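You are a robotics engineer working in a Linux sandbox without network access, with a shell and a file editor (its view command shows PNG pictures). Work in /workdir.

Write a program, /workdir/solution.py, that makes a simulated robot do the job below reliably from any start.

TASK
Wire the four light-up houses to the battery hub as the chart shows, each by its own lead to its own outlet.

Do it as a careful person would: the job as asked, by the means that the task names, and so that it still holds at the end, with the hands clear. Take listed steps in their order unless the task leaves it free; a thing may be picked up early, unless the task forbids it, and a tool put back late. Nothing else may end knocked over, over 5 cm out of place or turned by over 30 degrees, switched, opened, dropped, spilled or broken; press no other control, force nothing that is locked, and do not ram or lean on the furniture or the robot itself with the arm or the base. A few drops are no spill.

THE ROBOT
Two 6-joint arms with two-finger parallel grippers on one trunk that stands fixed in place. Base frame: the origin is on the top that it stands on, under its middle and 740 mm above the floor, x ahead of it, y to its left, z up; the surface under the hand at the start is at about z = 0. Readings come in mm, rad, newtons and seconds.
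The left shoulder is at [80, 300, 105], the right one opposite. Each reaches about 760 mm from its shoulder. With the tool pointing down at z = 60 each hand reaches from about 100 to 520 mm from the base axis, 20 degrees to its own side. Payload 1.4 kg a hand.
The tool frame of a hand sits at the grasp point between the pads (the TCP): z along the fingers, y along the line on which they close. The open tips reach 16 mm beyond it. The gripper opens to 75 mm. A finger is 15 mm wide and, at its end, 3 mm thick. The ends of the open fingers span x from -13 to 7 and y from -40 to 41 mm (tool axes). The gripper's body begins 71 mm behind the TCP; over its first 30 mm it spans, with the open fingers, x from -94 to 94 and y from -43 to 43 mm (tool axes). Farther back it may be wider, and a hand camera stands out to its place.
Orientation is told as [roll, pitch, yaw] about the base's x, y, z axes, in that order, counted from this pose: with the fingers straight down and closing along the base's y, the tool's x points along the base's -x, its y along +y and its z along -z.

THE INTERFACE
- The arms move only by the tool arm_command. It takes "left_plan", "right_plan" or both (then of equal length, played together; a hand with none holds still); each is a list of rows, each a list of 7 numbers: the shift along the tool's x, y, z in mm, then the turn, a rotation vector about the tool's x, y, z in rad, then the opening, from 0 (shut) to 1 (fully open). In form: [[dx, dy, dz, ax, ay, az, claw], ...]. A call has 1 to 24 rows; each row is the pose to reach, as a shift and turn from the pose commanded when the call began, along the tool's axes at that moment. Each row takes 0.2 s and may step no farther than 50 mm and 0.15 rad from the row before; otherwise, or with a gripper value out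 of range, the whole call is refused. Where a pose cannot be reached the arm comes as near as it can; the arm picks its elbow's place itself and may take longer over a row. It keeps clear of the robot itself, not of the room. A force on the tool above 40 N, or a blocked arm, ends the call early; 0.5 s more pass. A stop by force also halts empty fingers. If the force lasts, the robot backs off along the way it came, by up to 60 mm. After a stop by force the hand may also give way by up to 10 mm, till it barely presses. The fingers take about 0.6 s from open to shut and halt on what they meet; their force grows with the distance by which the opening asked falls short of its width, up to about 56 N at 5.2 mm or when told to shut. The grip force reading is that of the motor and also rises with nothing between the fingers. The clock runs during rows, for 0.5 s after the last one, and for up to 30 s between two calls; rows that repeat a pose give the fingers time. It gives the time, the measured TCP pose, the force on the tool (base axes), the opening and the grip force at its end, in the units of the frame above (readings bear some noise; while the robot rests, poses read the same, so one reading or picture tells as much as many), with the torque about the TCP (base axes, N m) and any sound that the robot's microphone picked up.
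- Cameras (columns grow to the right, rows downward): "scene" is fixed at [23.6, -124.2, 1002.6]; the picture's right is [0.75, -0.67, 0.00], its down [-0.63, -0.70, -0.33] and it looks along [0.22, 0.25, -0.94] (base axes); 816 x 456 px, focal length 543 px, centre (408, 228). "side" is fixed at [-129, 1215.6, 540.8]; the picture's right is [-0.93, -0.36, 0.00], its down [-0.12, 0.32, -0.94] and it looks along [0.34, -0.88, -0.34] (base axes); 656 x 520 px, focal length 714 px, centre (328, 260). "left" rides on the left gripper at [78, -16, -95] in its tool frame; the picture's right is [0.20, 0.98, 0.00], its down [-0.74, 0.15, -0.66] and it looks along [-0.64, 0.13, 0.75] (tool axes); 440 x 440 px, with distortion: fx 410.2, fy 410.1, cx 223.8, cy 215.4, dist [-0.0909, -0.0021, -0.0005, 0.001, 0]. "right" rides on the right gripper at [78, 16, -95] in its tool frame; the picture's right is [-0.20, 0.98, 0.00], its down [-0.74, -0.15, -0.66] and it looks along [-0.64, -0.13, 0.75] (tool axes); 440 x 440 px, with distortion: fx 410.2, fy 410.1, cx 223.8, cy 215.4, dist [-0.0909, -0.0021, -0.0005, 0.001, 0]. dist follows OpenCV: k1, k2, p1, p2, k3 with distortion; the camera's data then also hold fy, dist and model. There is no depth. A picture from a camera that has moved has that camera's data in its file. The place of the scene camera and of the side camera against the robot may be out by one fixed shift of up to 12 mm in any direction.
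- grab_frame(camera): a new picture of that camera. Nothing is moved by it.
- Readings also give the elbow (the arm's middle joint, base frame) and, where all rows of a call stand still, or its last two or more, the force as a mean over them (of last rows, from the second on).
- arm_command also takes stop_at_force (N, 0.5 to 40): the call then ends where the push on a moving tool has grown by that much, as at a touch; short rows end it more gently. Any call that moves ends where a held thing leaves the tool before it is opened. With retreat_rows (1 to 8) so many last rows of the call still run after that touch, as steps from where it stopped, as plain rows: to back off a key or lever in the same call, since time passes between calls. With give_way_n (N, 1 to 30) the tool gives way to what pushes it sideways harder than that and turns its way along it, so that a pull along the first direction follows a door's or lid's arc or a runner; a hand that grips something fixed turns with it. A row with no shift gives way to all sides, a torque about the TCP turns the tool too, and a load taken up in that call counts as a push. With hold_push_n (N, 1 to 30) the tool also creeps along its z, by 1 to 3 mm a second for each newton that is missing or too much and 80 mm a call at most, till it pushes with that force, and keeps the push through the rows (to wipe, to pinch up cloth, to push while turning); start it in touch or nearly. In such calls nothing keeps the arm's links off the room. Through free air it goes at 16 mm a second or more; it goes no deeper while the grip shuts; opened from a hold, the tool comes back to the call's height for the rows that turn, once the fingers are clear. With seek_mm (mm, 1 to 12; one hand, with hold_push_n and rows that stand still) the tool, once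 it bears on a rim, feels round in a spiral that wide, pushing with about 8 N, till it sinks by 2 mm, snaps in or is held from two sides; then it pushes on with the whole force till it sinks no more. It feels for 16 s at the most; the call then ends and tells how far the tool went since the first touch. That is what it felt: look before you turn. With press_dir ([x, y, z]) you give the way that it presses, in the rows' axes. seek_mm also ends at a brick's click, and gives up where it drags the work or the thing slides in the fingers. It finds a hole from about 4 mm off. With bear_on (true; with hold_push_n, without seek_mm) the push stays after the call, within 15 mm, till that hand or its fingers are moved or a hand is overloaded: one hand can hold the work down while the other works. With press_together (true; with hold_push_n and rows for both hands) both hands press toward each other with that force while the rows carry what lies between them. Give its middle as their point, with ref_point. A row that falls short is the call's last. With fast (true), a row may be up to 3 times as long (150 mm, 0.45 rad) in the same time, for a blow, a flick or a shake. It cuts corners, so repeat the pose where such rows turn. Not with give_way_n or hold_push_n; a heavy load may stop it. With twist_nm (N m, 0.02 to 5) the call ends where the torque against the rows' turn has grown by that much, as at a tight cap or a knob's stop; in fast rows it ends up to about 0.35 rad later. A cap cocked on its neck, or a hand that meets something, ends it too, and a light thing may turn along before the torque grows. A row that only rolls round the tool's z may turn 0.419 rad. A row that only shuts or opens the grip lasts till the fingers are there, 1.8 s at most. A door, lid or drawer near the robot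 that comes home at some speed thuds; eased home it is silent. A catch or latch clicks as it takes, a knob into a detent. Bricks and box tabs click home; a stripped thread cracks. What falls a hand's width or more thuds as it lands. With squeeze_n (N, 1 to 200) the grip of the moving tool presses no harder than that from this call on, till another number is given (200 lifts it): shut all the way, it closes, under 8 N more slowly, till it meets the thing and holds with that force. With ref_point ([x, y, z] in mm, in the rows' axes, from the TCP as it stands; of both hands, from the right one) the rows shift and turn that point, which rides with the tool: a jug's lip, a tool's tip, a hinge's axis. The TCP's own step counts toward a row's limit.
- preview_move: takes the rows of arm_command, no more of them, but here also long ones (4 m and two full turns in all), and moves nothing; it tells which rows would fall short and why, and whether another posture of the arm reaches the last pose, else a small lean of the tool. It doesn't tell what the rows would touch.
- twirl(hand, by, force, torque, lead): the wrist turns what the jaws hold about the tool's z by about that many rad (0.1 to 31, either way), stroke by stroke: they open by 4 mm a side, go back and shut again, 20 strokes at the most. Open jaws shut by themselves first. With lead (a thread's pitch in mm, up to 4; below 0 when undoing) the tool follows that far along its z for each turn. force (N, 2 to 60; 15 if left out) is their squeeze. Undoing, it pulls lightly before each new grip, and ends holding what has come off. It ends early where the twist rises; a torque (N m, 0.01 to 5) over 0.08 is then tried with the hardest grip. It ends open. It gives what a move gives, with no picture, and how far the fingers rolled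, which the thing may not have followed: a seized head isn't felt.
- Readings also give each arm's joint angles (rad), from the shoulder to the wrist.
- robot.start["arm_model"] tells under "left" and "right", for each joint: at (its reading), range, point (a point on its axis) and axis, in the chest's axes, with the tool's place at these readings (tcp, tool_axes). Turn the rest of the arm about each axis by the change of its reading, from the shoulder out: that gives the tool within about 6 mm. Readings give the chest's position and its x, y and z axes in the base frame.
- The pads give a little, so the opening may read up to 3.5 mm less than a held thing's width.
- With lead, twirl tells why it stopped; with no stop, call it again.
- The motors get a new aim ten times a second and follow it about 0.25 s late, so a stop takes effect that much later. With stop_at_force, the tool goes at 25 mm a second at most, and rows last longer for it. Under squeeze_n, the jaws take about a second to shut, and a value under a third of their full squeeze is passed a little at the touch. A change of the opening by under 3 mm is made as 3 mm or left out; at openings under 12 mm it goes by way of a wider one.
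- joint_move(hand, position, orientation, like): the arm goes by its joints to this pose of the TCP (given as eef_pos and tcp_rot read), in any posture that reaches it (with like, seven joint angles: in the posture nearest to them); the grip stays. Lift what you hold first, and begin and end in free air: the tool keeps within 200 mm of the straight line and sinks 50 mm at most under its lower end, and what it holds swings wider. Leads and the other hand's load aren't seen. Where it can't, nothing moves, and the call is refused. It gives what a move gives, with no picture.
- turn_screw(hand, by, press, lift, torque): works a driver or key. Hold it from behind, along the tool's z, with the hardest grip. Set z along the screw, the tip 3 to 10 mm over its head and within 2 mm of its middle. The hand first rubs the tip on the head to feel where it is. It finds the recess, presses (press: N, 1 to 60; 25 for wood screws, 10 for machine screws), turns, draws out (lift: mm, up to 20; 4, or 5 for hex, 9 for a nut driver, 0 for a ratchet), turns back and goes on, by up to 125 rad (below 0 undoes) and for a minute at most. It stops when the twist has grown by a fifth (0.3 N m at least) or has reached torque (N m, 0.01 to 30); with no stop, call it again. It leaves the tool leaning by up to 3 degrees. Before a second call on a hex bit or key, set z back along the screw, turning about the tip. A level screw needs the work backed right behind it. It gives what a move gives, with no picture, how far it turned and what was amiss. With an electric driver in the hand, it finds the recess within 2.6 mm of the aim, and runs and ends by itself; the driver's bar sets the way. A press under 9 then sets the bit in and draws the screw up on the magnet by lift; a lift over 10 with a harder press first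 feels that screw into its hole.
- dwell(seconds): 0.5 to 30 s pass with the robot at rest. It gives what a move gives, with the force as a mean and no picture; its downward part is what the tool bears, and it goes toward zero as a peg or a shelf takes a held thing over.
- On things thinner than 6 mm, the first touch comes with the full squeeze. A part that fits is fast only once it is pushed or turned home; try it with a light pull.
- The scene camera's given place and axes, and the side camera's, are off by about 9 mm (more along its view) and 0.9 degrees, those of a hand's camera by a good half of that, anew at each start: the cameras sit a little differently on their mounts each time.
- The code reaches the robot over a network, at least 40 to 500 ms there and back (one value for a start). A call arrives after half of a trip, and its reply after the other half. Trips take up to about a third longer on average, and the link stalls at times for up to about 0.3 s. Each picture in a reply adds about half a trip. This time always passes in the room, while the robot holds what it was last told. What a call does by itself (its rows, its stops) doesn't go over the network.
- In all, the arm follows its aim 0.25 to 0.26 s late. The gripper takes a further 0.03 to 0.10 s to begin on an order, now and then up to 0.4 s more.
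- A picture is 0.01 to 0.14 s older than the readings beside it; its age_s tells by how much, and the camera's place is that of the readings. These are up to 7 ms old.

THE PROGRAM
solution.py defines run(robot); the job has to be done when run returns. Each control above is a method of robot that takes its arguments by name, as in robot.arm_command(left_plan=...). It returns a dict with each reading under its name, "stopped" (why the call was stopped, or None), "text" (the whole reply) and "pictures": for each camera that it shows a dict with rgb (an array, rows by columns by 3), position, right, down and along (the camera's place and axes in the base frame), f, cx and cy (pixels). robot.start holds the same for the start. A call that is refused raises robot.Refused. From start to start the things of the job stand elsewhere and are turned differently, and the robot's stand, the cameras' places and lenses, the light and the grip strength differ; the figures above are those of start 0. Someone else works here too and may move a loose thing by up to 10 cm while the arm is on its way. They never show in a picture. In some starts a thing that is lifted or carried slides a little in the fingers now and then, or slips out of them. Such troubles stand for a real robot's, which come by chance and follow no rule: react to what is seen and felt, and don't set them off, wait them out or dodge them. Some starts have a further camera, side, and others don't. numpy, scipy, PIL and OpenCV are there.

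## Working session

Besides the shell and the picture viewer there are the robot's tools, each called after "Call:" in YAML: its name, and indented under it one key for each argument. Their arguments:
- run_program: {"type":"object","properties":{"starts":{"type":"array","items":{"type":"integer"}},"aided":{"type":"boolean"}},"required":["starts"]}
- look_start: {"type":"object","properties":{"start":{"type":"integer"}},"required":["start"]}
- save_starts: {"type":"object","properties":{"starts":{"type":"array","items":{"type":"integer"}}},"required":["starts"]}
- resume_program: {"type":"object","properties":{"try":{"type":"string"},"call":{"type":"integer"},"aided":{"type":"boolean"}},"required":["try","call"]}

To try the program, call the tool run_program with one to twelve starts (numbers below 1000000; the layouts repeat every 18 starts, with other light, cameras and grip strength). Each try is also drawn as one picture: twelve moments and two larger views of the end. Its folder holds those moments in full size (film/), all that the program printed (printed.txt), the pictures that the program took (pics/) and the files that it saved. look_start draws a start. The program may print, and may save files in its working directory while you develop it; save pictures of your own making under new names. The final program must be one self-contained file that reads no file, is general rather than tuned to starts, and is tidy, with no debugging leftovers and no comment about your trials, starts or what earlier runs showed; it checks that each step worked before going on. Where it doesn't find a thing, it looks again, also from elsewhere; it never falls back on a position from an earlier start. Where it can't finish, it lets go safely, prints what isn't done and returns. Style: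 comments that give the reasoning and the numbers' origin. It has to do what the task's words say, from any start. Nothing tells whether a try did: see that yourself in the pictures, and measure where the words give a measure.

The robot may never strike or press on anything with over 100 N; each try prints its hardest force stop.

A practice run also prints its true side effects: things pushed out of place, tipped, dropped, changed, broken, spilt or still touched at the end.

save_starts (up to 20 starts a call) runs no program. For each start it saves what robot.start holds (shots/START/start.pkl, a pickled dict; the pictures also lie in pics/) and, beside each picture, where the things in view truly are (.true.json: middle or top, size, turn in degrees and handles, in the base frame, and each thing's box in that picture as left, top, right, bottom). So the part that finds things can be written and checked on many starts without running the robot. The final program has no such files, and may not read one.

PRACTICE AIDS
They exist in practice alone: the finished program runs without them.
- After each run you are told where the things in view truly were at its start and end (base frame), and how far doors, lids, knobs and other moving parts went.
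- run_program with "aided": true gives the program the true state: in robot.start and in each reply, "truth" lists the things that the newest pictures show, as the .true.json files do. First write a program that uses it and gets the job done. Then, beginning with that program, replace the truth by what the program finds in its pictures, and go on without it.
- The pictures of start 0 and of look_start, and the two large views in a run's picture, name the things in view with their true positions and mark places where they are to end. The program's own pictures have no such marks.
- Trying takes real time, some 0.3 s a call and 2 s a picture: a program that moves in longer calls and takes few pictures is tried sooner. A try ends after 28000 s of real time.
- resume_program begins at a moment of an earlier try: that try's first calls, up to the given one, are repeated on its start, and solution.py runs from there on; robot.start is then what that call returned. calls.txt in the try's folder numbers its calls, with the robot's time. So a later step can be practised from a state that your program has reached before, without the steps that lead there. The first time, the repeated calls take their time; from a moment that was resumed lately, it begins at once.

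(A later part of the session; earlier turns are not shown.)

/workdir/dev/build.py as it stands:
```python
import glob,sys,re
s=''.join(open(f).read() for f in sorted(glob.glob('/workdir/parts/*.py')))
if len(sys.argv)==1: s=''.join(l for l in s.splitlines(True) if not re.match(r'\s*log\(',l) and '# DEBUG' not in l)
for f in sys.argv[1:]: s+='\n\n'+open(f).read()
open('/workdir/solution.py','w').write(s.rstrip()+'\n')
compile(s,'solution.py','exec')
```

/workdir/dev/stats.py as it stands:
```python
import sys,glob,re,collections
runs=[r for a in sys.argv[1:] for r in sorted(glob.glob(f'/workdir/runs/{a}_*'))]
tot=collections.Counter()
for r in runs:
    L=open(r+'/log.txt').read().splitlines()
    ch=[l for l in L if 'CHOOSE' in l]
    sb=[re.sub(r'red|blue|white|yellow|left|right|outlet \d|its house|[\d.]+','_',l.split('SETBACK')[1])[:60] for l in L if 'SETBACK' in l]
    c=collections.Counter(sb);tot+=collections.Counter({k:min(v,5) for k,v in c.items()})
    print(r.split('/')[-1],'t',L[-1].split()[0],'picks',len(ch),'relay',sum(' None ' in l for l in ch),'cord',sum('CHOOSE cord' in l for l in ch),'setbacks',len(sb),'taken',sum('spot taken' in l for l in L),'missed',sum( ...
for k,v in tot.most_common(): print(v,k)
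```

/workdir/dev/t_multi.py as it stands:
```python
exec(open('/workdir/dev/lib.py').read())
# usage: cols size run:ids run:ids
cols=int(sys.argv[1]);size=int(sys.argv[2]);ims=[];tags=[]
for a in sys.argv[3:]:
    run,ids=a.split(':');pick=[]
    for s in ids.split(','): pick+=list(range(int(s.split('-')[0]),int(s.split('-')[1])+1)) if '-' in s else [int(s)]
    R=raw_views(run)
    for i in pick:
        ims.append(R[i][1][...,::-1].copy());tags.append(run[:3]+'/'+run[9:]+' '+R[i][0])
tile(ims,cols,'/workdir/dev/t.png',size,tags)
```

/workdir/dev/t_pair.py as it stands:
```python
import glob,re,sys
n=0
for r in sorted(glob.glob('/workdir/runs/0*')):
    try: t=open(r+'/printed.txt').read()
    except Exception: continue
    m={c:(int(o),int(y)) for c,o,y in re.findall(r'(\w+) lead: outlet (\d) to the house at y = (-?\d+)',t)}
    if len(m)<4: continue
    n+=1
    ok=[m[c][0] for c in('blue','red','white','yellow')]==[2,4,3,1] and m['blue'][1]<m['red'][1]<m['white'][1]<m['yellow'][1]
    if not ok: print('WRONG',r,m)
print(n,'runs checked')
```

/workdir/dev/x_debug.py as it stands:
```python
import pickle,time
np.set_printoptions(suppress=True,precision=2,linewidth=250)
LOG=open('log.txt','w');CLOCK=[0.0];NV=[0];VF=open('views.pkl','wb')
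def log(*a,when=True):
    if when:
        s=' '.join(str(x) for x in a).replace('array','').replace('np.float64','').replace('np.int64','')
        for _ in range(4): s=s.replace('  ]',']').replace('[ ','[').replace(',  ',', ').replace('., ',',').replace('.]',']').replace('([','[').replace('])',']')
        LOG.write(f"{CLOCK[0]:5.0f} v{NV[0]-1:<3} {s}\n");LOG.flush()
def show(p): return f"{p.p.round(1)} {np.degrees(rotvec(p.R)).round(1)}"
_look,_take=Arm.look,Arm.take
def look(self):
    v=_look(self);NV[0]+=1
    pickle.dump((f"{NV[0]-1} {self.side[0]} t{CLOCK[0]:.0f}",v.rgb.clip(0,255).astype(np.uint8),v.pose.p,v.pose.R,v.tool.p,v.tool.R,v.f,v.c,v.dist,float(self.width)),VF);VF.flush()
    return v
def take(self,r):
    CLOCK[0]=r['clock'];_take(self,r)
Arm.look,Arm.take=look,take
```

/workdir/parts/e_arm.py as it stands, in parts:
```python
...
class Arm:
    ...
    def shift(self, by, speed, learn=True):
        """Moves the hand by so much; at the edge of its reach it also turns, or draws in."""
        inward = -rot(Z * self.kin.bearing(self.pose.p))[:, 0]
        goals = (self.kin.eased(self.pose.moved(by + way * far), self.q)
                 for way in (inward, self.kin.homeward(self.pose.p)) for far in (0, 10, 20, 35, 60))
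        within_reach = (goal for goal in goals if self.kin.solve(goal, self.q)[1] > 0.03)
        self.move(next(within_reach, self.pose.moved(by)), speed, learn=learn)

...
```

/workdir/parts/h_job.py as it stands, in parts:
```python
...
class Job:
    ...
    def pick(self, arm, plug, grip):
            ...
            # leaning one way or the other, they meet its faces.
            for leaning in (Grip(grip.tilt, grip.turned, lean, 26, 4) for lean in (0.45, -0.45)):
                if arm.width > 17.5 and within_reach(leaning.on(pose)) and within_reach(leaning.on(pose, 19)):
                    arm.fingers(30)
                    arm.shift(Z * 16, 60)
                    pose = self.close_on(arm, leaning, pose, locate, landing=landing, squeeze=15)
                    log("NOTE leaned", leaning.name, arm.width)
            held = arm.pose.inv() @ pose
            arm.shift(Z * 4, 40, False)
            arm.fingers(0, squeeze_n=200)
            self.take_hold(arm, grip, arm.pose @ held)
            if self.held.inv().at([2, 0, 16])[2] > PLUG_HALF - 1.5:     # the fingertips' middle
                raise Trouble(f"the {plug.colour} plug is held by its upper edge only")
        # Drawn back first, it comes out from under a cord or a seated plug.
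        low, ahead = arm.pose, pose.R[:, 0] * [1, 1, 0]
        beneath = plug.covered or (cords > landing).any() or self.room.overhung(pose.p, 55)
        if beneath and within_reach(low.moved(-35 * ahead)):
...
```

Call:
run_program:
  starts: [92,93,94,95,96,97,98,99,100,101,102,103]

```text
start 92: the program ran to its end; ended at 810 s after 539 calls; force stops 0; side effects: none; picture: runs/039_start92/film.png
truly, at the start (base frame, mm): yellow lead middle [158.0, -63.0, 2.0]; yellow plug middle [178.0, 84.0, 8.0], turned -109.0 degrees; yellow plug middle [215.0, 56.0, 8.0], turned -88.0 degrees; white lead middle [370.0, 280.0, 3.0]; white plug middle [306.0, 155.0, 8.0], turned -119.0 degrees; white plug middle [352.0, 148.0, 8.0], turned -108.0 degrees; red lead middle [298.0, -97.0, 2.0]; red plug middle [326.0, 48.0, 8.0], turned -104.0 degrees; red plug middle [363.0, 18.0, 8.0], turned -120.0 degrees; blue lead middle [372.0, 378.0, 2.0]; blue plug middle [340.0, 234.0, 8.0], turned -99.0 degrees; blue plug middle [385.0, 247.0, 8.0], turned -102.0 degrees; tall turned pedestal middle [405.0, -305.0, 36.0], turned 0.0 degrees; short turned pedestal middle [330.0, -315.0, 26.0], turned 0.0 degrees; lamp post middle [490.0, -298.0, 41.0], turned 0.0 degrees; gold deer middle [410.0, -392.0, 28.0], turned -95.0 degrees
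truly, at the end (base frame, mm): yellow lead middle [308.0, 276.0, 11.0]; yellow plug middle [411.0, 450.0, 32.0], turned 81.0 degrees; yellow plug middle [411.0, 110.0, 32.0], turned -56.0 degrees; white lead middle [301.0, 188.0, 11.0]; white plug middle [411.0, 30.0, 32.0], turned 165.0 degrees; white plug middle [411.0, 350.0, 32.0], turned -126.0 degrees; red lead middle [346.0, 111.0, 28.0]; red plug middle [411.0, 250.0, 32.0], turned 59.0 degrees; red plug middle [411.0, -10.0, 32.0], turned -110.0 degrees; blue lead middle [315.0, -23.0, 9.0]; blue plug middle [411.0, 70.0, 32.0], turned -124.0 degrees; blue plug middle [411.0, -160.0, 32.0], turned 118.0 degrees; checked village house middle [250.0, -482.0, 53.0], turned -91.0 degrees; gingham village house middle [322.0, -482.0, 53.0], turned -94.0 degrees; short turned pedestal middle [330.0, -392.0, 26.0], turned 0.0 degrees; snow roof middle [252.0, -345.0, 24.0], turned -87.0 degrees
blue lead: outlet 2 to the house at y = -164
red lead: outlet 4 to the house at y = 248
white lead: outlet 3 to the house at y = 349
yellow lead: outlet 1 to the house at y = 450
setback: the white plug is no longer where it was
setback: the red plug is no longer where it was
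all eight plugs are home

start 93: the program ran to its end; ended at 938 s after 659 calls; force stops 0; side effects: none; picture: runs/039_start93/film.png
truly, at the start (base frame, mm): yellow lead middle [180.0, -104.0, 2.0]; yellow plug middle [237.0, 32.0, 8.0], turned -125.0 degrees; yellow plug middle [267.0, -5.0, 8.0], turned -103.0 degrees; white lead middle [312.0, 206.0, 3.0]; white plug middle [315.0, 62.0, 8.0], turned -82.0 degrees; white plug middle [356.0, 84.0, 8.0], turned -73.0 degrees; red lead middle [361.0, -146.0, 2.0]; red plug middle [322.0, -3.0, 8.0], turned -77.0 degrees; red plug middle [367.0, -14.0, 8.0], turned -93.0 degrees; blue lead middle [283.0, 344.0, 2.0]; blue plug middle [244.0, 201.0, 8.0], turned -100.0 degrees; blue plug middle [290.0, 212.0, 8.0], turned -116.0 degrees; tall turned pedestal middle [405.0, -355.0, 36.0], turned 0.0 degrees; lamp post middle [490.0, -348.0, 41.0], turned 0.0 degrees; short turned pedestal middle [330.0, -365.0, 26.0], turned 0.0 degrees; gold deer middle [410.0, -442.0, 28.0], turned -95.0 degrees
truly, at the end (base frame, mm): yellow lead middle [341.0, 203.0, 15.0]; yellow plug middle [411.0, 60.0, 32.0], turned 32.0 degrees; yellow plug middle [411.0, 400.0, 32.0], turned 1.0 degrees; white lead middle [319.0, 171.0, 11.0]; white plug middle [411.0, -19.0, 32.0], turned 142.0 degrees; white plug middle [411.0, 300.0, 32.0], turned -109.0 degrees; red lead middle [291.0, 55.0, 14.0]; red plug middle [411.0, 200.0, 32.0], turned 55.0 degrees; red plug middle [411.0, -60.0, 32.0], turned -41.0 degrees; blue lead middle [314.0, -72.0, 16.0]; blue plug middle [411.0, -210.0, 32.0], turned 135.0 degrees; blue plug middle [411.0, 20.0, 32.0], turned -104.0 degrees; checked village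 house middle [250.0, -532.0, 53.0], turned -91.0 degrees; gingham village house middle [322.0, -532.0, 53.0], turned -94.0 degrees; snow roof middle [252.0, -395.0, 24.0], turned -87.0 degrees; short turned pedestal middle [330.0, -442.0, 26.0], turned 0.0 degrees
blue lead: outlet 2 to the house at y = -207
red lead: outlet 4 to the house at y = 203
white lead: outlet 3 to the house at y = 303
yellow lead: outlet 1 to the house at y = 403
setback: the blue plug is no longer where it was
setback: the yellow plug is no longer where it was
setback: the yellow plug needs another grip
setback: the red plug is no longer where it was
all eight plugs are home

start 94: the program ran to its end; ended at 861 s after 614 calls; force stops 0; side effects: none; picture: runs/039_start94/film.png
truly, at the start (base frame, mm): yellow lead middle [315.0, -165.0, 3.0]; yellow plug middle [220.0, -53.0, 8.0], turned -49.0 degrees; yellow plug middle [265.0, -43.0, 8.0], turned -62.0 degrees; white lead middle [287.0, 194.0, 2.0]; white plug middle [233.0, 57.0, 8.0], turned -117.0 degrees; white plug middle [279.0, 63.0, 8.0], turned -100.0 degrees; red lead middle [358.0, -71.0, 2.0]; red plug middle [348.0, 76.0, 8.0], turned -109.0 degrees; red plug middle [390.0, 57.0, 8.0], turned -75.0 degrees; blue lead middle [257.0, 361.0, 2.0]; blue plug middle [209.0, 222.0, 8.0], turned -104.0 degrees; blue plug middle [255.0, 229.0, 8.0], turned -107.0 degrees; tall turned pedestal middle [405.0, -355.0, 36.0], turned 0.0 degrees; lamp post middle [490.0, -348.0, 41.0], turned 0.0 degrees; short turned pedestal middle [330.0, -365.0, 26.0], turned 0.0 degrees; gold deer middle [410.0, -442.0, 28.0], turned -95.0 degrees
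truly, at the end (base frame, mm): yellow lead middle [314.0, 221.0, 9.0]; yellow plug middle [411.0, 400.0, 32.0], turned -44.0 degrees; yellow plug middle [411.0, 60.0, 32.0], turned -72.0 degrees; white lead middle [346.0, 162.0, 14.0]; white plug middle [411.0, -20.0, 32.0], turned -90.0 degrees; white plug middle [411.0, 300.0, 32.0], turned -80.0 degrees; red lead middle [293.0, 58.0, 10.0]; red plug middle [411.0, 200.0, 32.0], turned 40.0 degrees; red plug middle [411.0, -60.0, 32.0], turned -69.0 degrees; blue lead middle [287.0, -82.0, 10.0]; blue plug middle [411.0, -210.0, 31.0], turned 129.0 degrees; blue plug middle [411.0, 20.0, 32.0], turned -132.0 degrees; checked village house middle [250.0, -532.0, 53.0], turned -91.0 degrees; gingham village house middle [322.0, -532.0, 53.0], turned -94.0 degrees; snow roof middle [252.0, -395.0, 24.0], turned -87.0 degrees; short turned pedestal middle [330.0, -442.0, 26.0], turned 0.0 degrees
blue lead: outlet 2 to the house at y = -209
red lead: outlet 4 to the house at y = 201
white lead: outlet 3 to the house at y = 301
yellow lead: outlet 1 to the house at y = 401
setback: the blue lead lies over its own plug
setback: the blue plug is no longer where it was
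all eight plugs are home

start 95: the program ran to its end; ended at 909 s after 608 calls; force stops 0; side effects: none; picture: runs/039_start95/film.png
truly, at the start (base frame, mm): yellow lead middle [283.0, -59.0, 2.0]; yellow plug middle [321.0, 83.0, 8.0], turned -117.0 degrees; yellow plug middle [355.0, 51.0, 8.0], turned -95.0 degrees; white lead middle [350.0, 310.0, 2.0]; white plug middle [308.0, 169.0, 8.0], turned -112.0 degrees; white plug middle [354.0, 178.0, 8.0], turned -95.0 degrees; red lead middle [348.0, -256.0, 2.0]; red plug middle [335.0, -119.0, 8.0], turned -96.0 degrees; red plug middle [381.0, -130.0, 8.0], turned -89.0 degrees; blue lead middle [236.0, 222.0, 2.0]; blue plug middle [151.0, 101.0, 8.0], turned -120.0 degrees; blue plug middle [198.0, 96.0, 8.0], turned -123.0 degrees; tall turned pedestal middle [405.0, -355.0, 36.0], turned 0.0 degrees; lamp post middle [490.0, -348.0, 41.0], turned 0.0 degrees; short turned pedestal middle [330.0, -365.0, 26.0], turned 0.0 degrees; gold deer middle [410.0, -442.0, 28.0], turned -95.0 degrees
truly, at the end (base frame, mm): yellow lead middle [346.0, 232.0, 23.0]; yellow plug middle [411.0, 60.0, 32.0], turned -69.0 degrees; yellow plug middle [411.0, 400.0, 32.0], turned -13.0 degrees; white lead middle [304.0, 140.0, 10.0]; white plug middle [411.0, -20.0, 32.0], turned -125.0 degrees; white plug middle [411.0, 300.0, 32.0], turned -121.0 degrees; red lead middle [318.0, 60.0, 16.0]; red plug middle [411.0, 200.0, 32.0], turned 80.0 degrees; red plug middle [411.0, -60.0, 32.0], turned -15.0 degrees; blue lead middle [289.0, -77.0, 10.0]; blue plug middle [411.0, -210.0, 32.0], turned 146.0 degrees; blue plug middle [411.0, 20.0, 32.0], turned -121.0 degrees; checked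 village house middle [250.0, -532.0, 53.0], turned -91.0 degrees; gingham village house middle [322.0, -532.0, 53.0], turned -94.0 degrees; snow roof middle [252.0, -395.0, 24.0], turned -87.0 degrees; short turned pedestal middle [330.0, -442.0, 26.0], turned 0.0 degrees
blue lead: outlet 2 to the house at y = -205
red lead: outlet 4 to the house at y = 204
white lead: outlet 3 to the house at y = 305
yellow lead: outlet 1 to the house at y = 405
setback: the yellow plug is no longer where it was
setback: the red lead lies over its own plug
setback: the blue plug is no longer where it was
all eight plugs are home

start 96: the program ran to its end; ended at 1135 s after 789 calls; force stops 0; side effects: none; picture: runs/039_start96/film.png
truly, at the start (base frame, mm): yellow lead middle [313.0, -120.0, 3.0]; yellow plug middle [333.0, 23.0, 8.0], turned -68.0 degrees; yellow plug middle [374.0, 0.0, 8.0], turned 24.0 degrees; white lead middle [388.0, 266.0, 2.0]; white plug middle [338.0, 137.0, 8.0], turned -118.0 degrees; white plug middle [384.0, 131.0, 8.0], turned -125.0 degrees; red lead middle [366.0, -199.0, 2.0]; red plug middle [322.0, -58.0, 8.0], turned 89.0 degrees; red plug middle [368.0, -67.0, 8.0], turned -89.0 degrees; blue lead middle [217.0, 313.0, 2.0]; blue plug middle [250.0, 169.0, 8.0], turned -72.0 degrees; blue plug middle [286.0, 200.0, 8.0], turned -74.0 degrees; tall turned pedestal middle [405.0, -355.0, 36.0], turned 0.0 degrees; lamp post middle [490.0, -348.0, 41.0], turned 0.0 degrees; short turned pedestal middle [330.0, -365.0, 26.0], turned 0.0 degrees; gold deer middle [410.0, -442.0, 28.0], turned -95.0 degrees
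truly, at the end (base frame, mm): yellow lead middle [339.0, 233.0, 20.0]; yellow plug middle [411.0, 60.0, 32.0], turned -44.0 degrees; yellow plug middle [411.0, 399.0, 32.0], turned 70.0 degrees; white lead middle [342.0, 165.0, 15.0]; white plug middle [411.0, 300.0, 32.0], turned -90.0 degrees; white plug middle [411.0, -20.0, 32.0], turned -90.0 degrees; red lead middle [291.0, 65.0, 10.0]; red plug middle [411.0, 200.0, 32.0], turned 37.0 degrees; red plug middle [411.0, -60.0, 32.0], turned -83.0 degrees; blue lead middle [307.0, -94.0, 11.0]; blue plug middle [411.0, 20.0, 32.0], turned -169.0 degrees; blue plug middle [411.0, -210.0, 32.0], turned 136.0 degrees; checked village house middle [250.0, -532.0, 53.0], turned -91.0 degrees; gingham village house middle [322.0, -532.0, 53.0], turned -94.0 degrees; snow roof middle [252.0, -395.0, 24.0], turned -87.0 degrees; short turned pedestal middle [330.0, -442.0, 26.0], turned 0.0 degrees
blue lead: outlet 2 to the house at y = -211
red lead: outlet 4 to the house at y = 199
white lead: outlet 3 to the house at y = 300
yellow lead: outlet 1 to the house at y = 399
setback: the yellow plug is no longer where it was
setback: the fingers do not get down by the yellow lead
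setback: the yellow plug needs another grip
setback: the red plug is no longer where it was
setback: the blue plug is no longer where it was
all eight plugs are home

start 97: the program ran to its end; ended at 1299 s after 716 calls; force stops 0; side effects: none; picture: runs/039_start97/film.png
truly, at the start (base frame, mm): yellow lead middle [233.0, -113.0, 2.0]; yellow plug middle [209.0, 33.0, 8.0], turned -93.0 degrees; yellow plug middle [253.0, 17.0, 8.0], turned -71.0 degrees; white lead middle [353.0, 255.0, 2.0]; white plug middle [353.0, 108.0, 8.0], turned -95.0 degrees; white plug middle [394.0, 130.0, 8.0], turned -79.0 degrees; red lead middle [371.0, -164.0, 2.0]; red plug middle [351.0, -18.0, 8.0], turned -85.0 degrees; red plug middle [395.0, -34.0, 8.0], turned -101.0 degrees; blue lead middle [262.0, 298.0, 2.0]; blue plug middle [247.0, 151.0, 8.0], turned -91.0 degrees; blue plug middle [290.0, 169.0, 8.0], turned -94.0 degrees; tall turned pedestal middle [405.0, -355.0, 36.0], turned 0.0 degrees; lamp post middle [490.0, -348.0, 41.0], turned 0.0 degrees; short turned pedestal middle [330.0, -365.0, 26.0], turned 0.0 degrees; gold deer middle [410.0, -442.0, 28.0], turned -95.0 degrees
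truly, at the end (base frame, mm): yellow lead middle [319.0, 229.0, 22.0]; yellow plug middle [411.0, 60.0, 32.0], turned -44.0 degrees; yellow plug middle [411.0, 400.0, 32.0], turned 58.0 degrees; white lead middle [335.0, 137.0, 12.0]; white plug middle [411.0, 300.0, 32.0], turned -123.0 degrees; white plug middle [411.0, -20.0, 32.0], turned -111.0 degrees; red lead middle [297.0, 50.0, 13.0]; red plug middle [411.0, 200.0, 32.0], turned 74.0 degrees; red plug middle [411.0, -60.0, 32.0], turned 79.0 degrees; blue lead middle [372.0, -91.0, 13.0]; blue plug middle [411.0, 20.0, 32.0], turned -132.0 degrees; blue plug middle [411.0, -210.0, 32.0], turned 130.0 degrees; checked village house middle [250.0, -532.0, 53.0], turned -91.0 degrees; gingham village house middle [322.0, -532.0, 53.0], turned -94.0 degrees; snow roof middle [252.0, -395.0, 24.0], turned -87.0 degrees; short turned pedestal middle [330.0, -442.0, 26.0], turned 0.0 degrees
blue lead: outlet 2 to the house at y = -207
red lead: outlet 4 to the house at y = 204
white lead: outlet 3 to the house at y = 304
yellow lead: outlet 1 to the house at y = 405
setback: the yellow lead lies over its own plug
setback: the yellow plug is no longer where it was
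setback: the yellow lead lies over its own plug
setback: the yellow lead lies over its own plug
setback: the red plug is no longer where it was
setback: the blue plug needs another grip
setback: the blue plug is no longer where it was
all eight plugs are home

start 98: the program ran to its end; ended at 1040 s after 700 calls; force stops 0; side effects: none; picture: runs/039_start98/film.png
truly, at the start (base frame, mm): yellow lead middle [161.0, -213.0, 2.0]; yellow plug middle [200.0, -71.0, 8.0], turned -117.0 degrees; yellow plug middle [234.0, -103.0, 8.0], turned -96.0 degrees; white lead middle [268.0, 216.0, 4.0]; white plug middle [265.0, 67.0, 8.0], turned 43.0 degrees; white plug middle [308.0, 93.0, 8.0], turned -78.0 degrees; red lead middle [336.0, -217.0, 2.0]; red plug middle [327.0, -70.0, 8.0], turned -89.0 degrees; red plug middle [369.0, -89.0, 8.0], turned -105.0 degrees; blue lead middle [289.0, 257.0, 3.0]; blue plug middle [189.0, 146.0, 8.0], turned 41.0 degrees; blue plug middle [237.0, 139.0, 8.0], turned -96.0 degrees; tall turned pedestal middle [405.0, -355.0, 36.0], turned 0.0 degrees; lamp post middle [490.0, -348.0, 41.0], turned 0.0 degrees; short turned pedestal middle [330.0, -365.0, 26.0], turned 0.0 degrees; gold deer middle [410.0, -442.0, 28.0], turned -95.0 degrees
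truly, at the end (base frame, mm): yellow lead middle [311.0, 227.0, 12.0]; yellow plug middle [411.0, 400.0, 32.0], turned 43.0 degrees; yellow plug middle [411.0, 60.0, 32.0], turned -79.0 degrees; white lead middle [338.0, 98.0, 18.0]; white plug middle [411.0, -20.0, 32.0], turned -146.0 degrees; white plug middle [411.0, 300.0, 32.0], turned -91.0 degrees; red lead middle [324.0, 40.0, 12.0]; red plug middle [411.0, 200.0, 32.0], turned 66.0 degrees; red plug middle [411.0, -60.0, 32.0], turned -57.0 degrees; blue lead middle [350.0, -20.0, 19.0]; blue plug middle [411.0, -210.0, 32.0], turned 116.0 degrees; blue plug middle [411.0, 20.0, 32.0], turned -121.0 degrees; checked village house middle [250.0, -532.0, 53.0], turned -91.0 degrees; gingham village house middle [322.0, -532.0, 53.0], turned -94.0 degrees; snow roof middle [252.0, -395.0, 24.0], turned -87.0 degrees; short turned pedestal middle [330.0, -442.0, 26.0], turned 0.0 degrees
blue lead: outlet 2 to the house at y = -209
red lead: outlet 4 to the house at y = 201
white lead: outlet 3 to the house at y = 301
yellow lead: outlet 1 to the house at y = 401
setback: the red lead lies over its own plug
setback: the red lead lies over its own plug
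setback: the yellow plug is no longer where it was
setback: the yellow plug is no longer where it was
setback: the blue plug needs another grip
all eight plugs are home

start 99: the program ran to its end; ended at 1119 s after 753 calls; force stops 1, the hardest at 40 N; side effects: none; picture: runs/039_start99/film.png
truly, at the start (base frame, mm): yellow lead middle [255.0, -240.0, 2.0]; yellow plug middle [245.0, -93.0, 8.0], turned -98.0 degrees; yellow plug middle [288.0, -112.0, 8.0], turned -76.0 degrees; white lead middle [367.0, 199.0, 2.0]; white plug middle [349.0, 53.0, 8.0], turned -102.0 degrees; white plug middle [392.0, 70.0, 8.0], turned -86.0 degrees; red lead middle [332.0, -154.0, 2.0]; red plug middle [260.0, -28.0, 8.0], turned -74.0 degrees; red plug middle [306.0, -24.0, 8.0], turned -73.0 degrees; blue lead middle [262.0, 245.0, 2.0]; blue plug middle [174.0, 127.0, 8.0], turned -121.0 degrees; blue plug middle [220.0, 120.0, 8.0], turned -124.0 degrees; tall turned pedestal middle [405.0, -355.0, 36.0], turned 0.0 degrees; lamp post middle [490.0, -348.0, 41.0], turned 0.0 degrees; short turned pedestal middle [330.0, -365.0, 26.0], turned 0.0 degrees; gold deer middle [410.0, -442.0, 28.0], turned -95.0 degrees
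truly, at the end (base frame, mm): yellow lead middle [350.0, 237.0, 25.0]; yellow plug middle [411.0, 400.0, 32.0], turned 51.0 degrees; yellow plug middle [411.0, 60.0, 32.0], turned 48.0 degrees; white lead middle [354.0, 171.0, 12.0]; white plug middle [411.0, 300.0, 32.0], turned -124.0 degrees; white plug middle [411.0, -20.0, 32.0], turned -88.0 degrees; red lead middle [313.0, 39.0, 17.0]; red plug middle [410.0, -60.0, 32.0], turned -88.0 degrees; red plug middle [411.0, 200.0, 32.0], turned 31.0 degrees; blue lead middle [327.0, -106.0, 17.0]; blue plug middle [411.0, 20.0, 32.0], turned -116.0 degrees; blue plug middle [411.0, -210.0, 32.0], turned 129.0 degrees; checked village house middle [250.0, -532.0, 53.0], turned -91.0 degrees; gingham village house middle [322.0, -532.0, 53.0], turned -94.0 degrees; snow roof middle [252.0, -395.0, 24.0], turned -87.0 degrees; short turned pedestal middle [330.0, -442.0, 26.0], turned 0.0 degrees
blue lead: outlet 2 to the house at y = -215
red lead: outlet 4 to the house at y = 196
white lead: outlet 3 to the house at y = 297
yellow lead: outlet 1 to the house at y = 399
setback: the red plug is no longer where it was
setback: the right arm was held up: stopped in row 2 (right hand): the force on the tool passed its limit at 40 N (the readings are from after the stop); the commanded pose is now the measured one
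setback: the yellow plug is no longer where it was
setback: another cord hangs on the yellow plug
setback: the yellow plug is no longer where it was
setback: another cord hangs on the yellow plug
setback: a cord holds the right hand back
setback: the blue plug is no longer where it was
all eight plugs are home

start 100: the program ran to its end; ended at 1044 s after 682 calls; force stops 0; side effects: none; picture: runs/039_start100/film.png
truly, at the start (base frame, mm): yellow lead middle [261.0, -269.0, 6.0]; yellow plug middle [245.0, -133.0, 8.0], turned -55.0 degrees; yellow plug middle [291.0, -137.0, 8.0], turned -85.0 degrees; white lead middle [238.0, 194.0, 4.0]; white plug middle [243.0, 49.0, 8.0], turned -80.0 degrees; white plug middle [283.0, 73.0, 8.0], turned -80.0 degrees; red lead middle [375.0, -136.0, 2.0]; red plug middle [339.0, -1.0, 8.0], turned -70.0 degrees; red plug middle [386.0, 0.0, 8.0], turned -66.0 degrees; blue lead middle [285.0, 323.0, 2.0]; blue plug middle [217.0, 192.0, 8.0], turned -111.0 degrees; blue plug middle [264.0, 193.0, 8.0], turned 73.0 degrees; tall turned pedestal middle [405.0, -355.0, 36.0], turned 0.0 degrees; lamp post middle [490.0, -348.0, 41.0], turned 0.0 degrees; short turned pedestal middle [330.0, -365.0, 26.0], turned 0.0 degrees; gold deer middle [410.0, -442.0, 28.0], turned -95.0 degrees
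truly, at the end (base frame, mm): yellow lead middle [311.0, 226.0, 15.0]; yellow plug middle [411.0, 400.0, 32.0], turned 60.0 degrees; yellow plug middle [411.0, 60.0, 32.0], turned 45.0 degrees; white lead middle [342.0, 132.0, 17.0]; white plug middle [411.0, 299.0, 32.0], turned -170.0 degrees; white plug middle [411.0, -20.0, 32.0], turned -91.0 degrees; red lead middle [297.0, 70.0, 18.0]; red plug middle [411.0, -60.0, 32.0], turned -73.0 degrees; red plug middle [411.0, 200.0, 32.0], turned -113.0 degrees; blue lead middle [299.0, -85.0, 11.0]; blue plug middle [411.0, 20.0, 32.0], turned -109.0 degrees; blue plug middle [411.0, -210.0, 32.0], turned 124.0 degrees; checked village house middle [250.0, -532.0, 53.0], turned -91.0 degrees; gingham village house middle [322.0, -532.0, 53.0], turned -94.0 degrees; short turned pedestal middle [330.0, -442.0, 26.0], turned 0.0 degrees; snow roof middle [252.0, -395.0, 24.0], turned -87.0 degrees
blue lead: outlet 2 to the house at y = -214
red lead: outlet 4 to the house at y = 198
white lead: outlet 3 to the house at y = 298
yellow lead: outlet 1 to the house at y = 403
setback: the red plug is no longer where it was
setback: the red lead lies over its own plug
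all eight plugs are home

start 101: the program ran to its end; ended at 1439 s after 854 calls; force stops 0; side effects: none; picture: runs/039_start101/film.png
truly, at the start (base frame, mm): yellow lead middle [172.0, -168.0, 2.0]; yellow plug middle [206.0, -25.0, 8.0], turned -115.0 degrees; yellow plug middle [241.0, -56.0, 8.0], turned -94.0 degrees; white lead middle [331.0, 233.0, 2.0]; white plug middle [253.0, 115.0, 8.0], turned -125.0 degrees; white plug middle [298.0, 102.0, 8.0], turned -132.0 degrees; red lead middle [393.0, -182.0, 2.0]; red plug middle [342.0, -43.0, 8.0], turned -73.0 degrees; red plug middle [389.0, -51.0, 8.0], turned -89.0 degrees; blue lead middle [357.0, 312.0, 3.0]; blue plug middle [318.0, 180.0, 8.0], turned 100.0 degrees; blue plug middle [365.0, 176.0, 8.0], turned 106.0 degrees; tall turned pedestal middle [405.0, -306.0, 36.0], turned 0.0 degrees; short turned pedestal middle [330.0, -315.0, 26.0], turned 0.0 degrees; lamp post middle [490.0, -298.0, 41.0], turned 0.0 degrees; gold deer middle [410.0, -392.0, 28.0], turned -95.0 degrees
truly, at the end (base frame, mm): yellow lead middle [310.0, 277.0, 10.0]; yellow plug middle [411.0, 450.0, 32.0], turned 31.0 degrees; yellow plug middle [411.0, 110.0, 32.0], turned -34.0 degrees; white lead middle [334.0, 174.0, 9.0]; white plug middle [411.0, 350.0, 32.0], turned 108.0 degrees; white plug middle [411.0, 30.0, 32.0], turned -144.0 degrees; red lead middle [293.0, 110.0, 11.0]; red plug middle [411.0, 250.0, 32.0], turned 68.0 degrees; red plug middle [411.0, -10.0, 32.0], turned -73.0 degrees; blue lead middle [329.0, -20.0, 13.0]; blue plug middle [411.0, 70.0, 32.0], turned -157.0 degrees; blue plug middle [411.0, -160.0, 32.0], turned 138.0 degrees; checked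 village house middle [250.0, -482.0, 53.0], turned -91.0 degrees; gingham village house middle [322.0, -482.0, 53.0], turned -94.0 degrees; short turned pedestal middle [330.0, -392.0, 26.0], turned 0.0 degrees; snow roof middle [252.0, -345.0, 24.0], turned -87.0 degrees
blue lead: outlet 2 to the house at y = -159
red lead: outlet 4 to the house at y = 251
white lead: outlet 3 to the house at y = 352
yellow lead: outlet 1 to the house at y = 452
setback: the red lead lies over its own plug
setback: the red plug needs another grip
setback: the yellow plug is no longer where it was
setback: the yellow plug needs another grip
setback: the yellow lead lies over its own plug
setback: the yellow lead lies over its own plug
setback: the yellow plug is no longer where it was
setback: the blue plug is no longer where it was
setback: the blue plug is no longer where it was
all eight plugs are home

start 102: the program ran to its end; ended at 1122 s after 605 calls; force stops 0; side effects: none; picture: runs/039_start102/film.png
truly, at the start (base frame, mm): yellow lead middle [228.0, -152.0, 2.0]; yellow plug middle [243.0, -5.0, 8.0], turned -108.0 degrees; yellow plug middle [282.0, -32.0, 8.0], turned -86.0 degrees; white lead middle [356.0, 332.0, 2.0]; white plug middle [320.0, 189.0, 8.0], turned -109.0 degrees; white plug middle [366.0, 200.0, 8.0], turned -93.0 degrees; red lead middle [322.0, -105.0, 2.0]; red plug middle [340.0, 41.0, 8.0], turned -100.0 degrees; red plug middle [378.0, 14.0, 8.0], turned -116.0 degrees; blue lead middle [235.0, 281.0, 2.0]; blue plug middle [155.0, 158.0, 8.0], turned -118.0 degrees; blue plug middle [201.0, 154.0, 8.0], turned -121.0 degrees; tall turned pedestal middle [405.0, -355.0, 36.0], turned 0.0 degrees; lamp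 post middle [490.0, -348.0, 41.0], turned 0.0 degrees; short turned pedestal middle [330.0, -365.0, 26.0], turned 0.0 degrees; gold deer middle [410.0, -442.0, 28.0], turned -95.0 degrees
truly, at the end (base frame, mm): yellow lead middle [326.0, 199.0, 18.0]; yellow plug middle [411.0, 400.0, 32.0], turned 71.0 degrees; yellow plug middle [411.0, 60.0, 32.0], turned -4.0 degrees; white lead middle [302.0, 142.0, 10.0]; white plug middle [411.0, -20.0, 32.0], turned -99.0 degrees; white plug middle [411.0, 300.0, 32.0], turned -119.0 degrees; red lead middle [310.0, 40.0, 13.0]; red plug middle [411.0, 200.0, 32.0], turned 57.0 degrees; red plug middle [411.0, -60.0, 32.0], turned -71.0 degrees; blue lead middle [332.0, -39.0, 20.0]; blue plug middle [411.0, 20.0, 32.0], turned -96.0 degrees; blue plug middle [411.0, -210.0, 32.0], turned 137.0 degrees; checked village house middle [250.0, -532.0, 53.0], turned -91.0 degrees; gingham village house middle [322.0, -532.0, 53.0], turned -94.0 degrees; snow roof middle [252.0, -395.0, 24.0], turned -87.0 degrees; short turned pedestal middle [330.0, -442.0, 26.0], turned 0.0 degrees
blue lead: outlet 2 to the house at y = -211
red lead: outlet 4 to the house at y = 199
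white lead: outlet 3 to the house at y = 300
yellow lead: outlet 1 to the house at y = 400
all eight plugs are home

start 103: the program ran to its end; ended at 1011 s after 577 calls; force stops 0; side effects: none; picture: runs/039_start103/film.png
truly, at the start (base frame, mm): yellow lead middle [190.0, -245.0, 5.0]; yellow plug middle [198.0, -94.0, 8.0], turned -98.0 degrees; yellow plug middle [209.0, -127.0, 8.0], turned -10.0 degrees; white lead middle [328.0, 181.0, 3.0]; white plug middle [252.0, 62.0, 8.0], turned -127.0 degrees; white plug middle [297.0, 49.0, 8.0], turned -125.0 degrees; red lead middle [236.0, -187.0, 3.0]; red plug middle [290.0, -57.0, 8.0], turned -145.0 degrees; red plug middle [327.0, -86.0, 8.0], turned 119.0 degrees; blue lead middle [304.0, 272.0, 2.0]; blue plug middle [204.0, 164.0, 8.0], turned -127.0 degrees; blue plug middle [249.0, 152.0, 8.0], turned -131.0 degrees; tall turned pedestal middle [405.0, -355.0, 36.0], turned 0.0 degrees; lamp post middle [490.0, -348.0, 41.0], turned 0.0 degrees; short turned pedestal middle [330.0, -365.0, 26.0], turned 0.0 degrees; gold deer middle [410.0, -442.0, 28.0], turned -95.0 degrees
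truly, at the end (base frame, mm): yellow lead middle [349.0, 220.0, 31.0]; yellow plug middle [411.0, 400.0, 32.0], turned 166.0 degrees; yellow plug middle [411.0, 60.0, 32.0], turned -90.0 degrees; white lead middle [344.0, 157.0, 16.0]; white plug middle [411.0, -20.0, 32.0], turned -98.0 degrees; white plug middle [411.0, 300.0, 32.0], turned 122.0 degrees; red lead middle [322.0, 110.0, 22.0]; red plug middle [411.0, 200.0, 32.0], turned 62.0 degrees; red plug middle [411.0, -60.0, 32.0], turned -37.0 degrees; blue lead middle [379.0, -89.0, 12.0]; blue plug middle [411.0, 20.0, 32.0], turned 90.0 degrees; checked village house middle [250.0, -532.0, 53.0], turned -91.0 degrees; gingham village house middle [322.0, -532.0, 53.0], turned -94.0 degrees; snow roof middle [252.0, -395.0, 24.0], turned -87.0 degrees; short turned pedestal middle [330.0, -442.0, 26.0], turned 0.0 degrees; short turned pedestal middle [330.0, -365.0, 26.0], turned 0.0 degrees
blue lead: outlet 2 to the house at y = -211
red lead: outlet 4 to the house at y = 198
white lead: outlet 3 to the house at y = 299
yellow lead: outlet 1 to the house at y = 399
setback: the fingers do not get down by the blue lead
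setback: the blue plug needs another grip
setback: the yellow plug is no longer where it was
setback: the yellow plug is no longer where it was
all eight plugs are home
```

View /workdir/runs/039_start103/film.png

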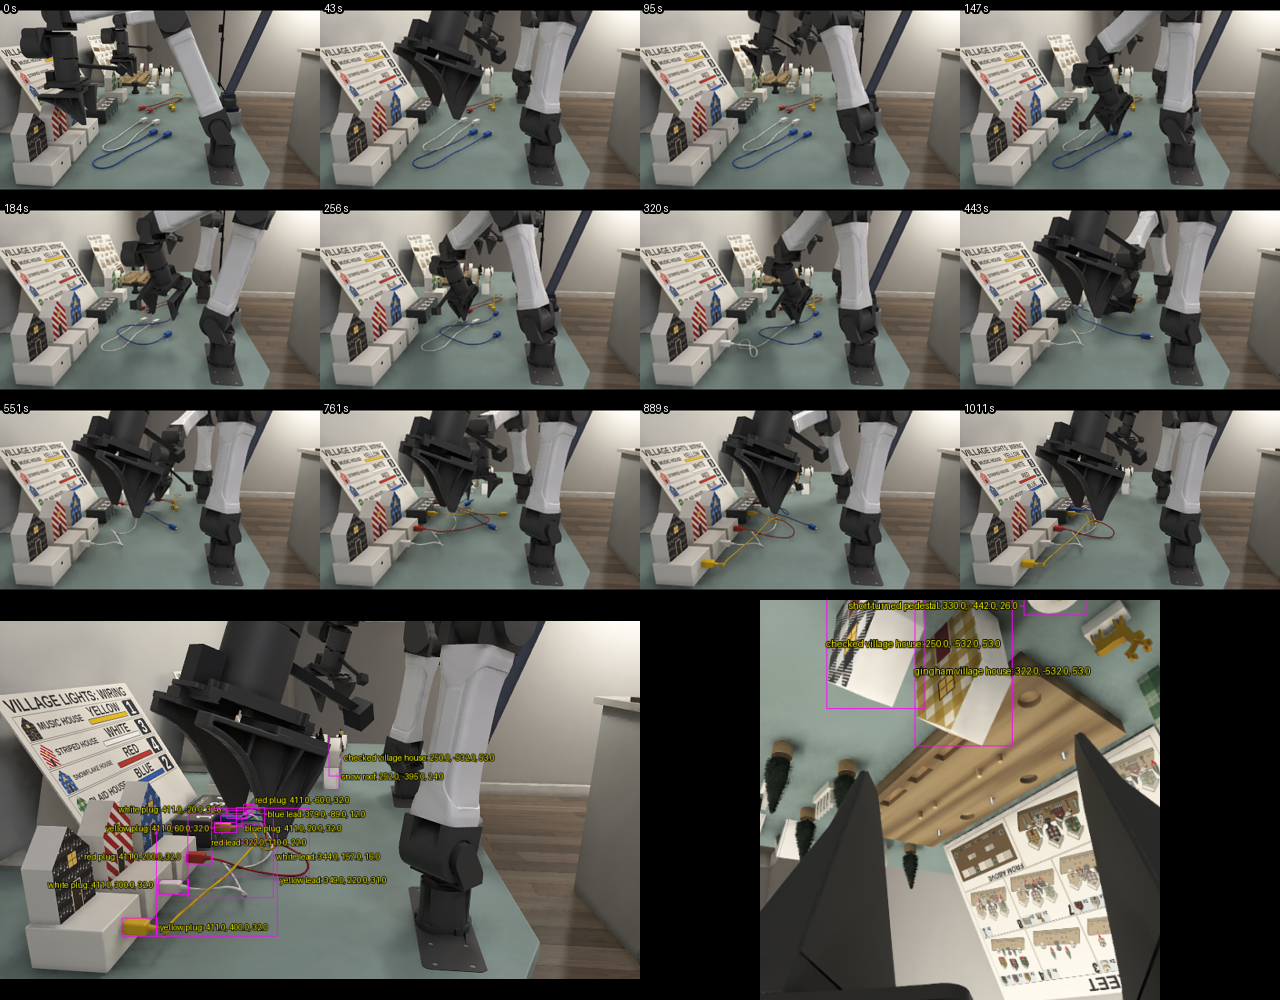

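```bash
cd /workdir; python3 dev/t_pair.py; python3 dev/stats.py 039 | cut -c1-110; tail -22 runs/039_start103/log.txt | grep -v travel | cut -c1-140; grep -B14 -A4 "held up" runs/039_start99/log.txt | cut -c1-160; grep -c " chart " runs/039*/log.txt | awk -F: '{printf "%s ",$2}'
```

```text
WRONG /workdir/runs/038_start82 {'blue': (2, -213), 'red': (4, 401), 'white': (3, 198), 'yellow': (1, 300)}
105 runs checked
039_start100 t 1044 picks 18 relay 8 cord 1 setbacks 2 taken 0 missed 3 hang 1 all eight plugs are home
039_start101 t 1439 picks 29 relay 11 cord 5 setbacks 9 taken 0 missed 1 hang 0 all eight plugs are home
039_start102 t 1122 picks 14 relay 6 cord 0 setbacks 0 taken 0 missed 2 hang 0 all eight plugs are home
039_start103 t 1010 picks 16 relay 7 cord 0 setbacks 4 taken 0 missed 1 hang 0 all eight plugs are home
039_start92 t 810 picks 15 relay 5 cord 0 setbacks 2 taken 0 missed 0 hang 0 all eight plugs are home
039_start93 t 938 picks 19 relay 10 cord 0 setbacks 4 taken 0 missed 1 hang 0 all eight plugs are home
039_start94 t 861 picks 16 relay 7 cord 0 setbacks 2 taken 0 missed 3 hang 0 all eight plugs are home
039_start95 t 909 picks 18 relay 7 cord 1 setbacks 3 taken 1 missed 1 hang 0 all eight plugs are home
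039_start96 t 1135 picks 23 relay 12 cord 1 setbacks 5 taken 1 missed 0 hang 0 all eight plugs are home
039_start97 t 1299 picks 25 relay 11 cord 2 setbacks 7 taken 0 missed 0 hang 0 all eight plugs are home
039_start98 t 1040 picks 22 relay 9 cord 3 setbacks 5 taken 0 missed 1 hang 0 all eight plugs are home
039_start99 t 1119 picks 23 relay 9 cord 2 setbacks 8 taken 0 missed 0 hang 2 all eight plugs are home
27  the _ plug is no longer where it was
11  the _ lead lies over its own plug
7  the _ plug needs another grip
2  the fingers do not get down by the _ lead
2  another cord hangs on the _ plug
1  the _ arm was held up: stopped in row _ (_ hand): the force
1  a cord holds the _ hand back
  988 v208     sight [418.7 -213.9   -1.3] [0.1  0.3 -0.1] 1.0 153
  988 v208   inspect blue its house [-0.1  0.5 -0.5] [0.5  0.4 -1.3] support 1.0 80 inside 1.0
  991 v209     sight [419.4  -0.2  -1. ] [0.  0.4 0. ] 0.99 173
  991 v209   inspect blue outlet 2 [-0.1 -0.2  0.5] [0.1 0.4 0.2] support 1.0 80 inside 1.0
  991 v209     sight [419.4  -0.2  -1. ] [0.  0.4 0. ] 0.99 173
  991 v209   inspect red outlet 4 [0.3 0.3 0.1] [0.9 -0.  -0.7] support 0.97 76 inside 1.0
  991 v209     sight [419.4  -0.2  -1. ] [0.  0.4 0. ] 0.99 173
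  991 v209   inspect white outlet 3 [-0.2  0.2  0.4] [4.4 -0.8 -0.1] support 1.0 77 inside 1.0
  991 v209     sight [419.4  -0.2  -1. ] [0.  0.4 0. ] 0.99 173
  991 v209   inspect yellow outlet 1 [-0.3 -0.3  0.7] [-1.1 -1.6 -0.2] support 1.0 84 inside 1.0
 1001 v210     sight [419.4 198.9  -0. ] [0.1 0.2 0. ] 1.0 153
 1001 v210   inspect red its house [0.5  0.3 -0.4] [2.9 0.8 0.5] support 1.0 81 inside 1.0
 1004 v211     sight [419.7 301.3   0.2] [0.1 0.1 0.3] 1.0 154
 1004 v211   inspect white its house [0.2  0.1 -0.2] [-0.8  0.5  0.3] support 1.0 82 inside 1.0
 1007 v212     sight [419.3 401.3  -0.1] [0.2 0.2 0.3] 1.0 154
 1007 v212   inspect yellow its house [-0.   0.  -0.3] [1.2 0.5 0.9] support 1.0 83 inside 1.0
  679 v154    down 20.2 0 miss [-1.6 -2.3 -1.6] [-0.3  0.5  0.1]
  681 v155      fit [257.7 -88.2   8.6] 77 0.82 86
  681 v155    down 20.2 0 miss [-0.7 -1.8 -0.7] [-0.1  0.2  0.1]
  682 v156      fit [257.4 -87.5   8.5] 77 0.82 86
  682 v156    down 20.2 0 miss [-0.6 -1.2 -0.8] [-0.1  0.2  0.1]
  684 v157      fit [256.9 -87.7   8.3] 77 0.8 89
  684 v157    down 0 0 miss [-2.5 -0.5 -4.6] [0.3 0.8 0.1]
  685 v158      fit [256.8 -87.8   8.3] 77 0.79 89
  685 v158    down 0.0 0 miss [-2.6 -0.3 -4.3] [0.4 0.8 0.1]
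  687 v159      fit [256.7 -87.8   8.2] 77 0.8 89
  687 v159    down 0.0 0 miss [-2.6 -0.3 -4.2] [0.4  0.8 -0.1]
  688 v160      fit [256.6 -87.8   8.1] 77 0.8 89
  688 v160    down 0.0 0 miss [-2.6 -0.2 -4.2] [0.5  0.8 -0.1]
  692 v160    gentle 14.9
  694 v160 SETBACK the right arm was held up: stopped in row 2 (right hand): the force on the tool passed its limit at 40 N (the readings are from after the sto
  702 v160   travel right 1 legs to [251. -143.  149] miss [-0.5  1.1  1.2]
  702 v161  hunt yellow [260.  -100.     7.5] True
  702 v161    note yellow [[359,-107, 5], 56, 0.98, 57), [314,-86, 6], 55, 0.95, 57)]
  702 v161 CHOOSE yellow [359. -107.    5] 56 right tilt 0.5 turned False lean 0 open 34 outlet 1 1.4
3 2 2 2 2 3 2 2 2 2 2 2 
```

```bash
cd /workdir && python3 dev/t_multi.py 4 400 039_start103:208 039_start99:150,154,157,160,161; grep -E " 6(8[89]|9[0-9])\.[0-9] s" runs/039_start99/calls.txt; grep -B24 "held up" runs/039_start99/log.txt | head -12 | cut -c1-160
```

```text
453 688.4 s arm_command
454 688.5 s grab_frame
455 689.6 s arm_command
456 692.1 s arm_command
457 693.3 s arm_command
458 694.2 s arm_command
459 695.3 s arm_command
460 697.1 s arm_command
461 698.9 s arm_command
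  663 v151     sight [433.4 195.5   0.6] [0.1 -0.2 -0.3] 0.99 179
  663 v151   inspect red its house [1.4  0.4 -0.5] [1.9 0.1 0.1] support 0.9 92 inside 1.0
  663 v151 NOTE orders [('yb', 0.0), ('by', 6.4)]
  663 v151 CHOOSE yellow [256. -98.  12] 74 right tilt 0.5 turned False lean -0.3 open 26 outlet 1 5.9
  667 v151   travel left 1 legs to [250. 470. 200] miss [-1.2  1.5 -0.6]
  675 v151   travel right 2 legs to [246. -118.   71] miss [1.4 6.7 4. ]
  675 v152    note yellow [[259,-89, 8], 76, 0.8, 80)]
  678 v153      fit [257.2 -87.8   8.7] 77 0.82 90
  678 v153    down 19 0 miss [-4.6 -1.5 -3.5] [-0.1  0.6  0. ]
  679 v154      fit [257.  -87.7   8.8] 77 0.82 87
  679 v154    down 20.2 0 miss [-1.6 -2.3 -1.6] [-0.3  0.5  0.1]
  681 v155      fit [257.7 -88.2   8.6] 77 0.82 86
```

View /workdir/dev/t.png

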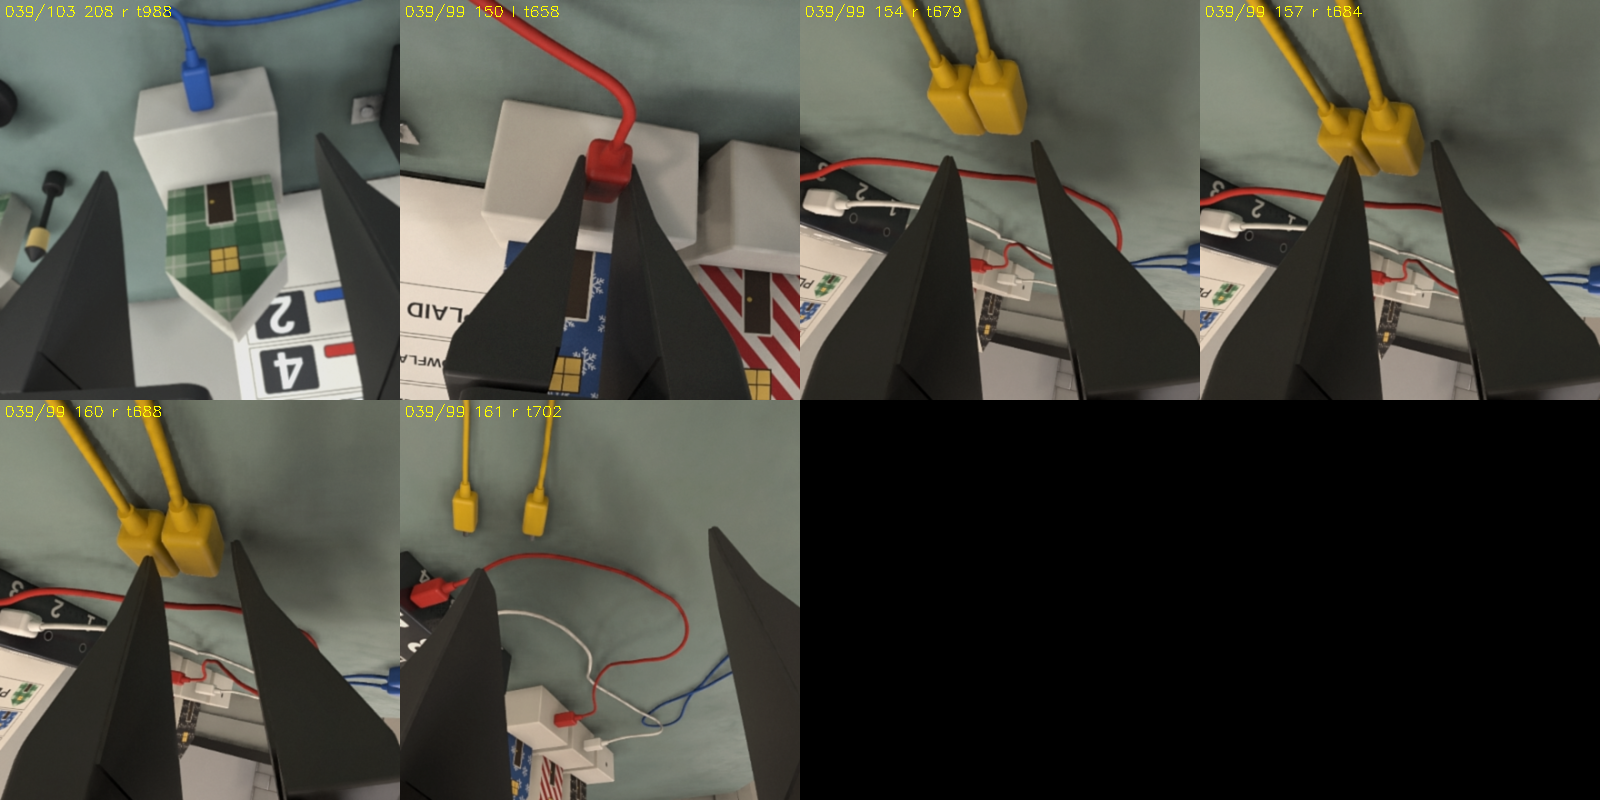

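```bash
cd /workdir && python3 - <<'E'
import sys;sys.path.insert(0,'/workdir/dev');from ed import ed
ed('h','arm.shift(Z * 4, 40, False)','arm.shift(Z * 6, 40, False)')
E
mkdir -p old/parts_040 && cp parts/*.py old/parts_040/; python3 dev/build.py dev/x_debug.py && df -h /workdir | tail -1
```

```text
/dev/vda        252G   26G   56G  32% /
```

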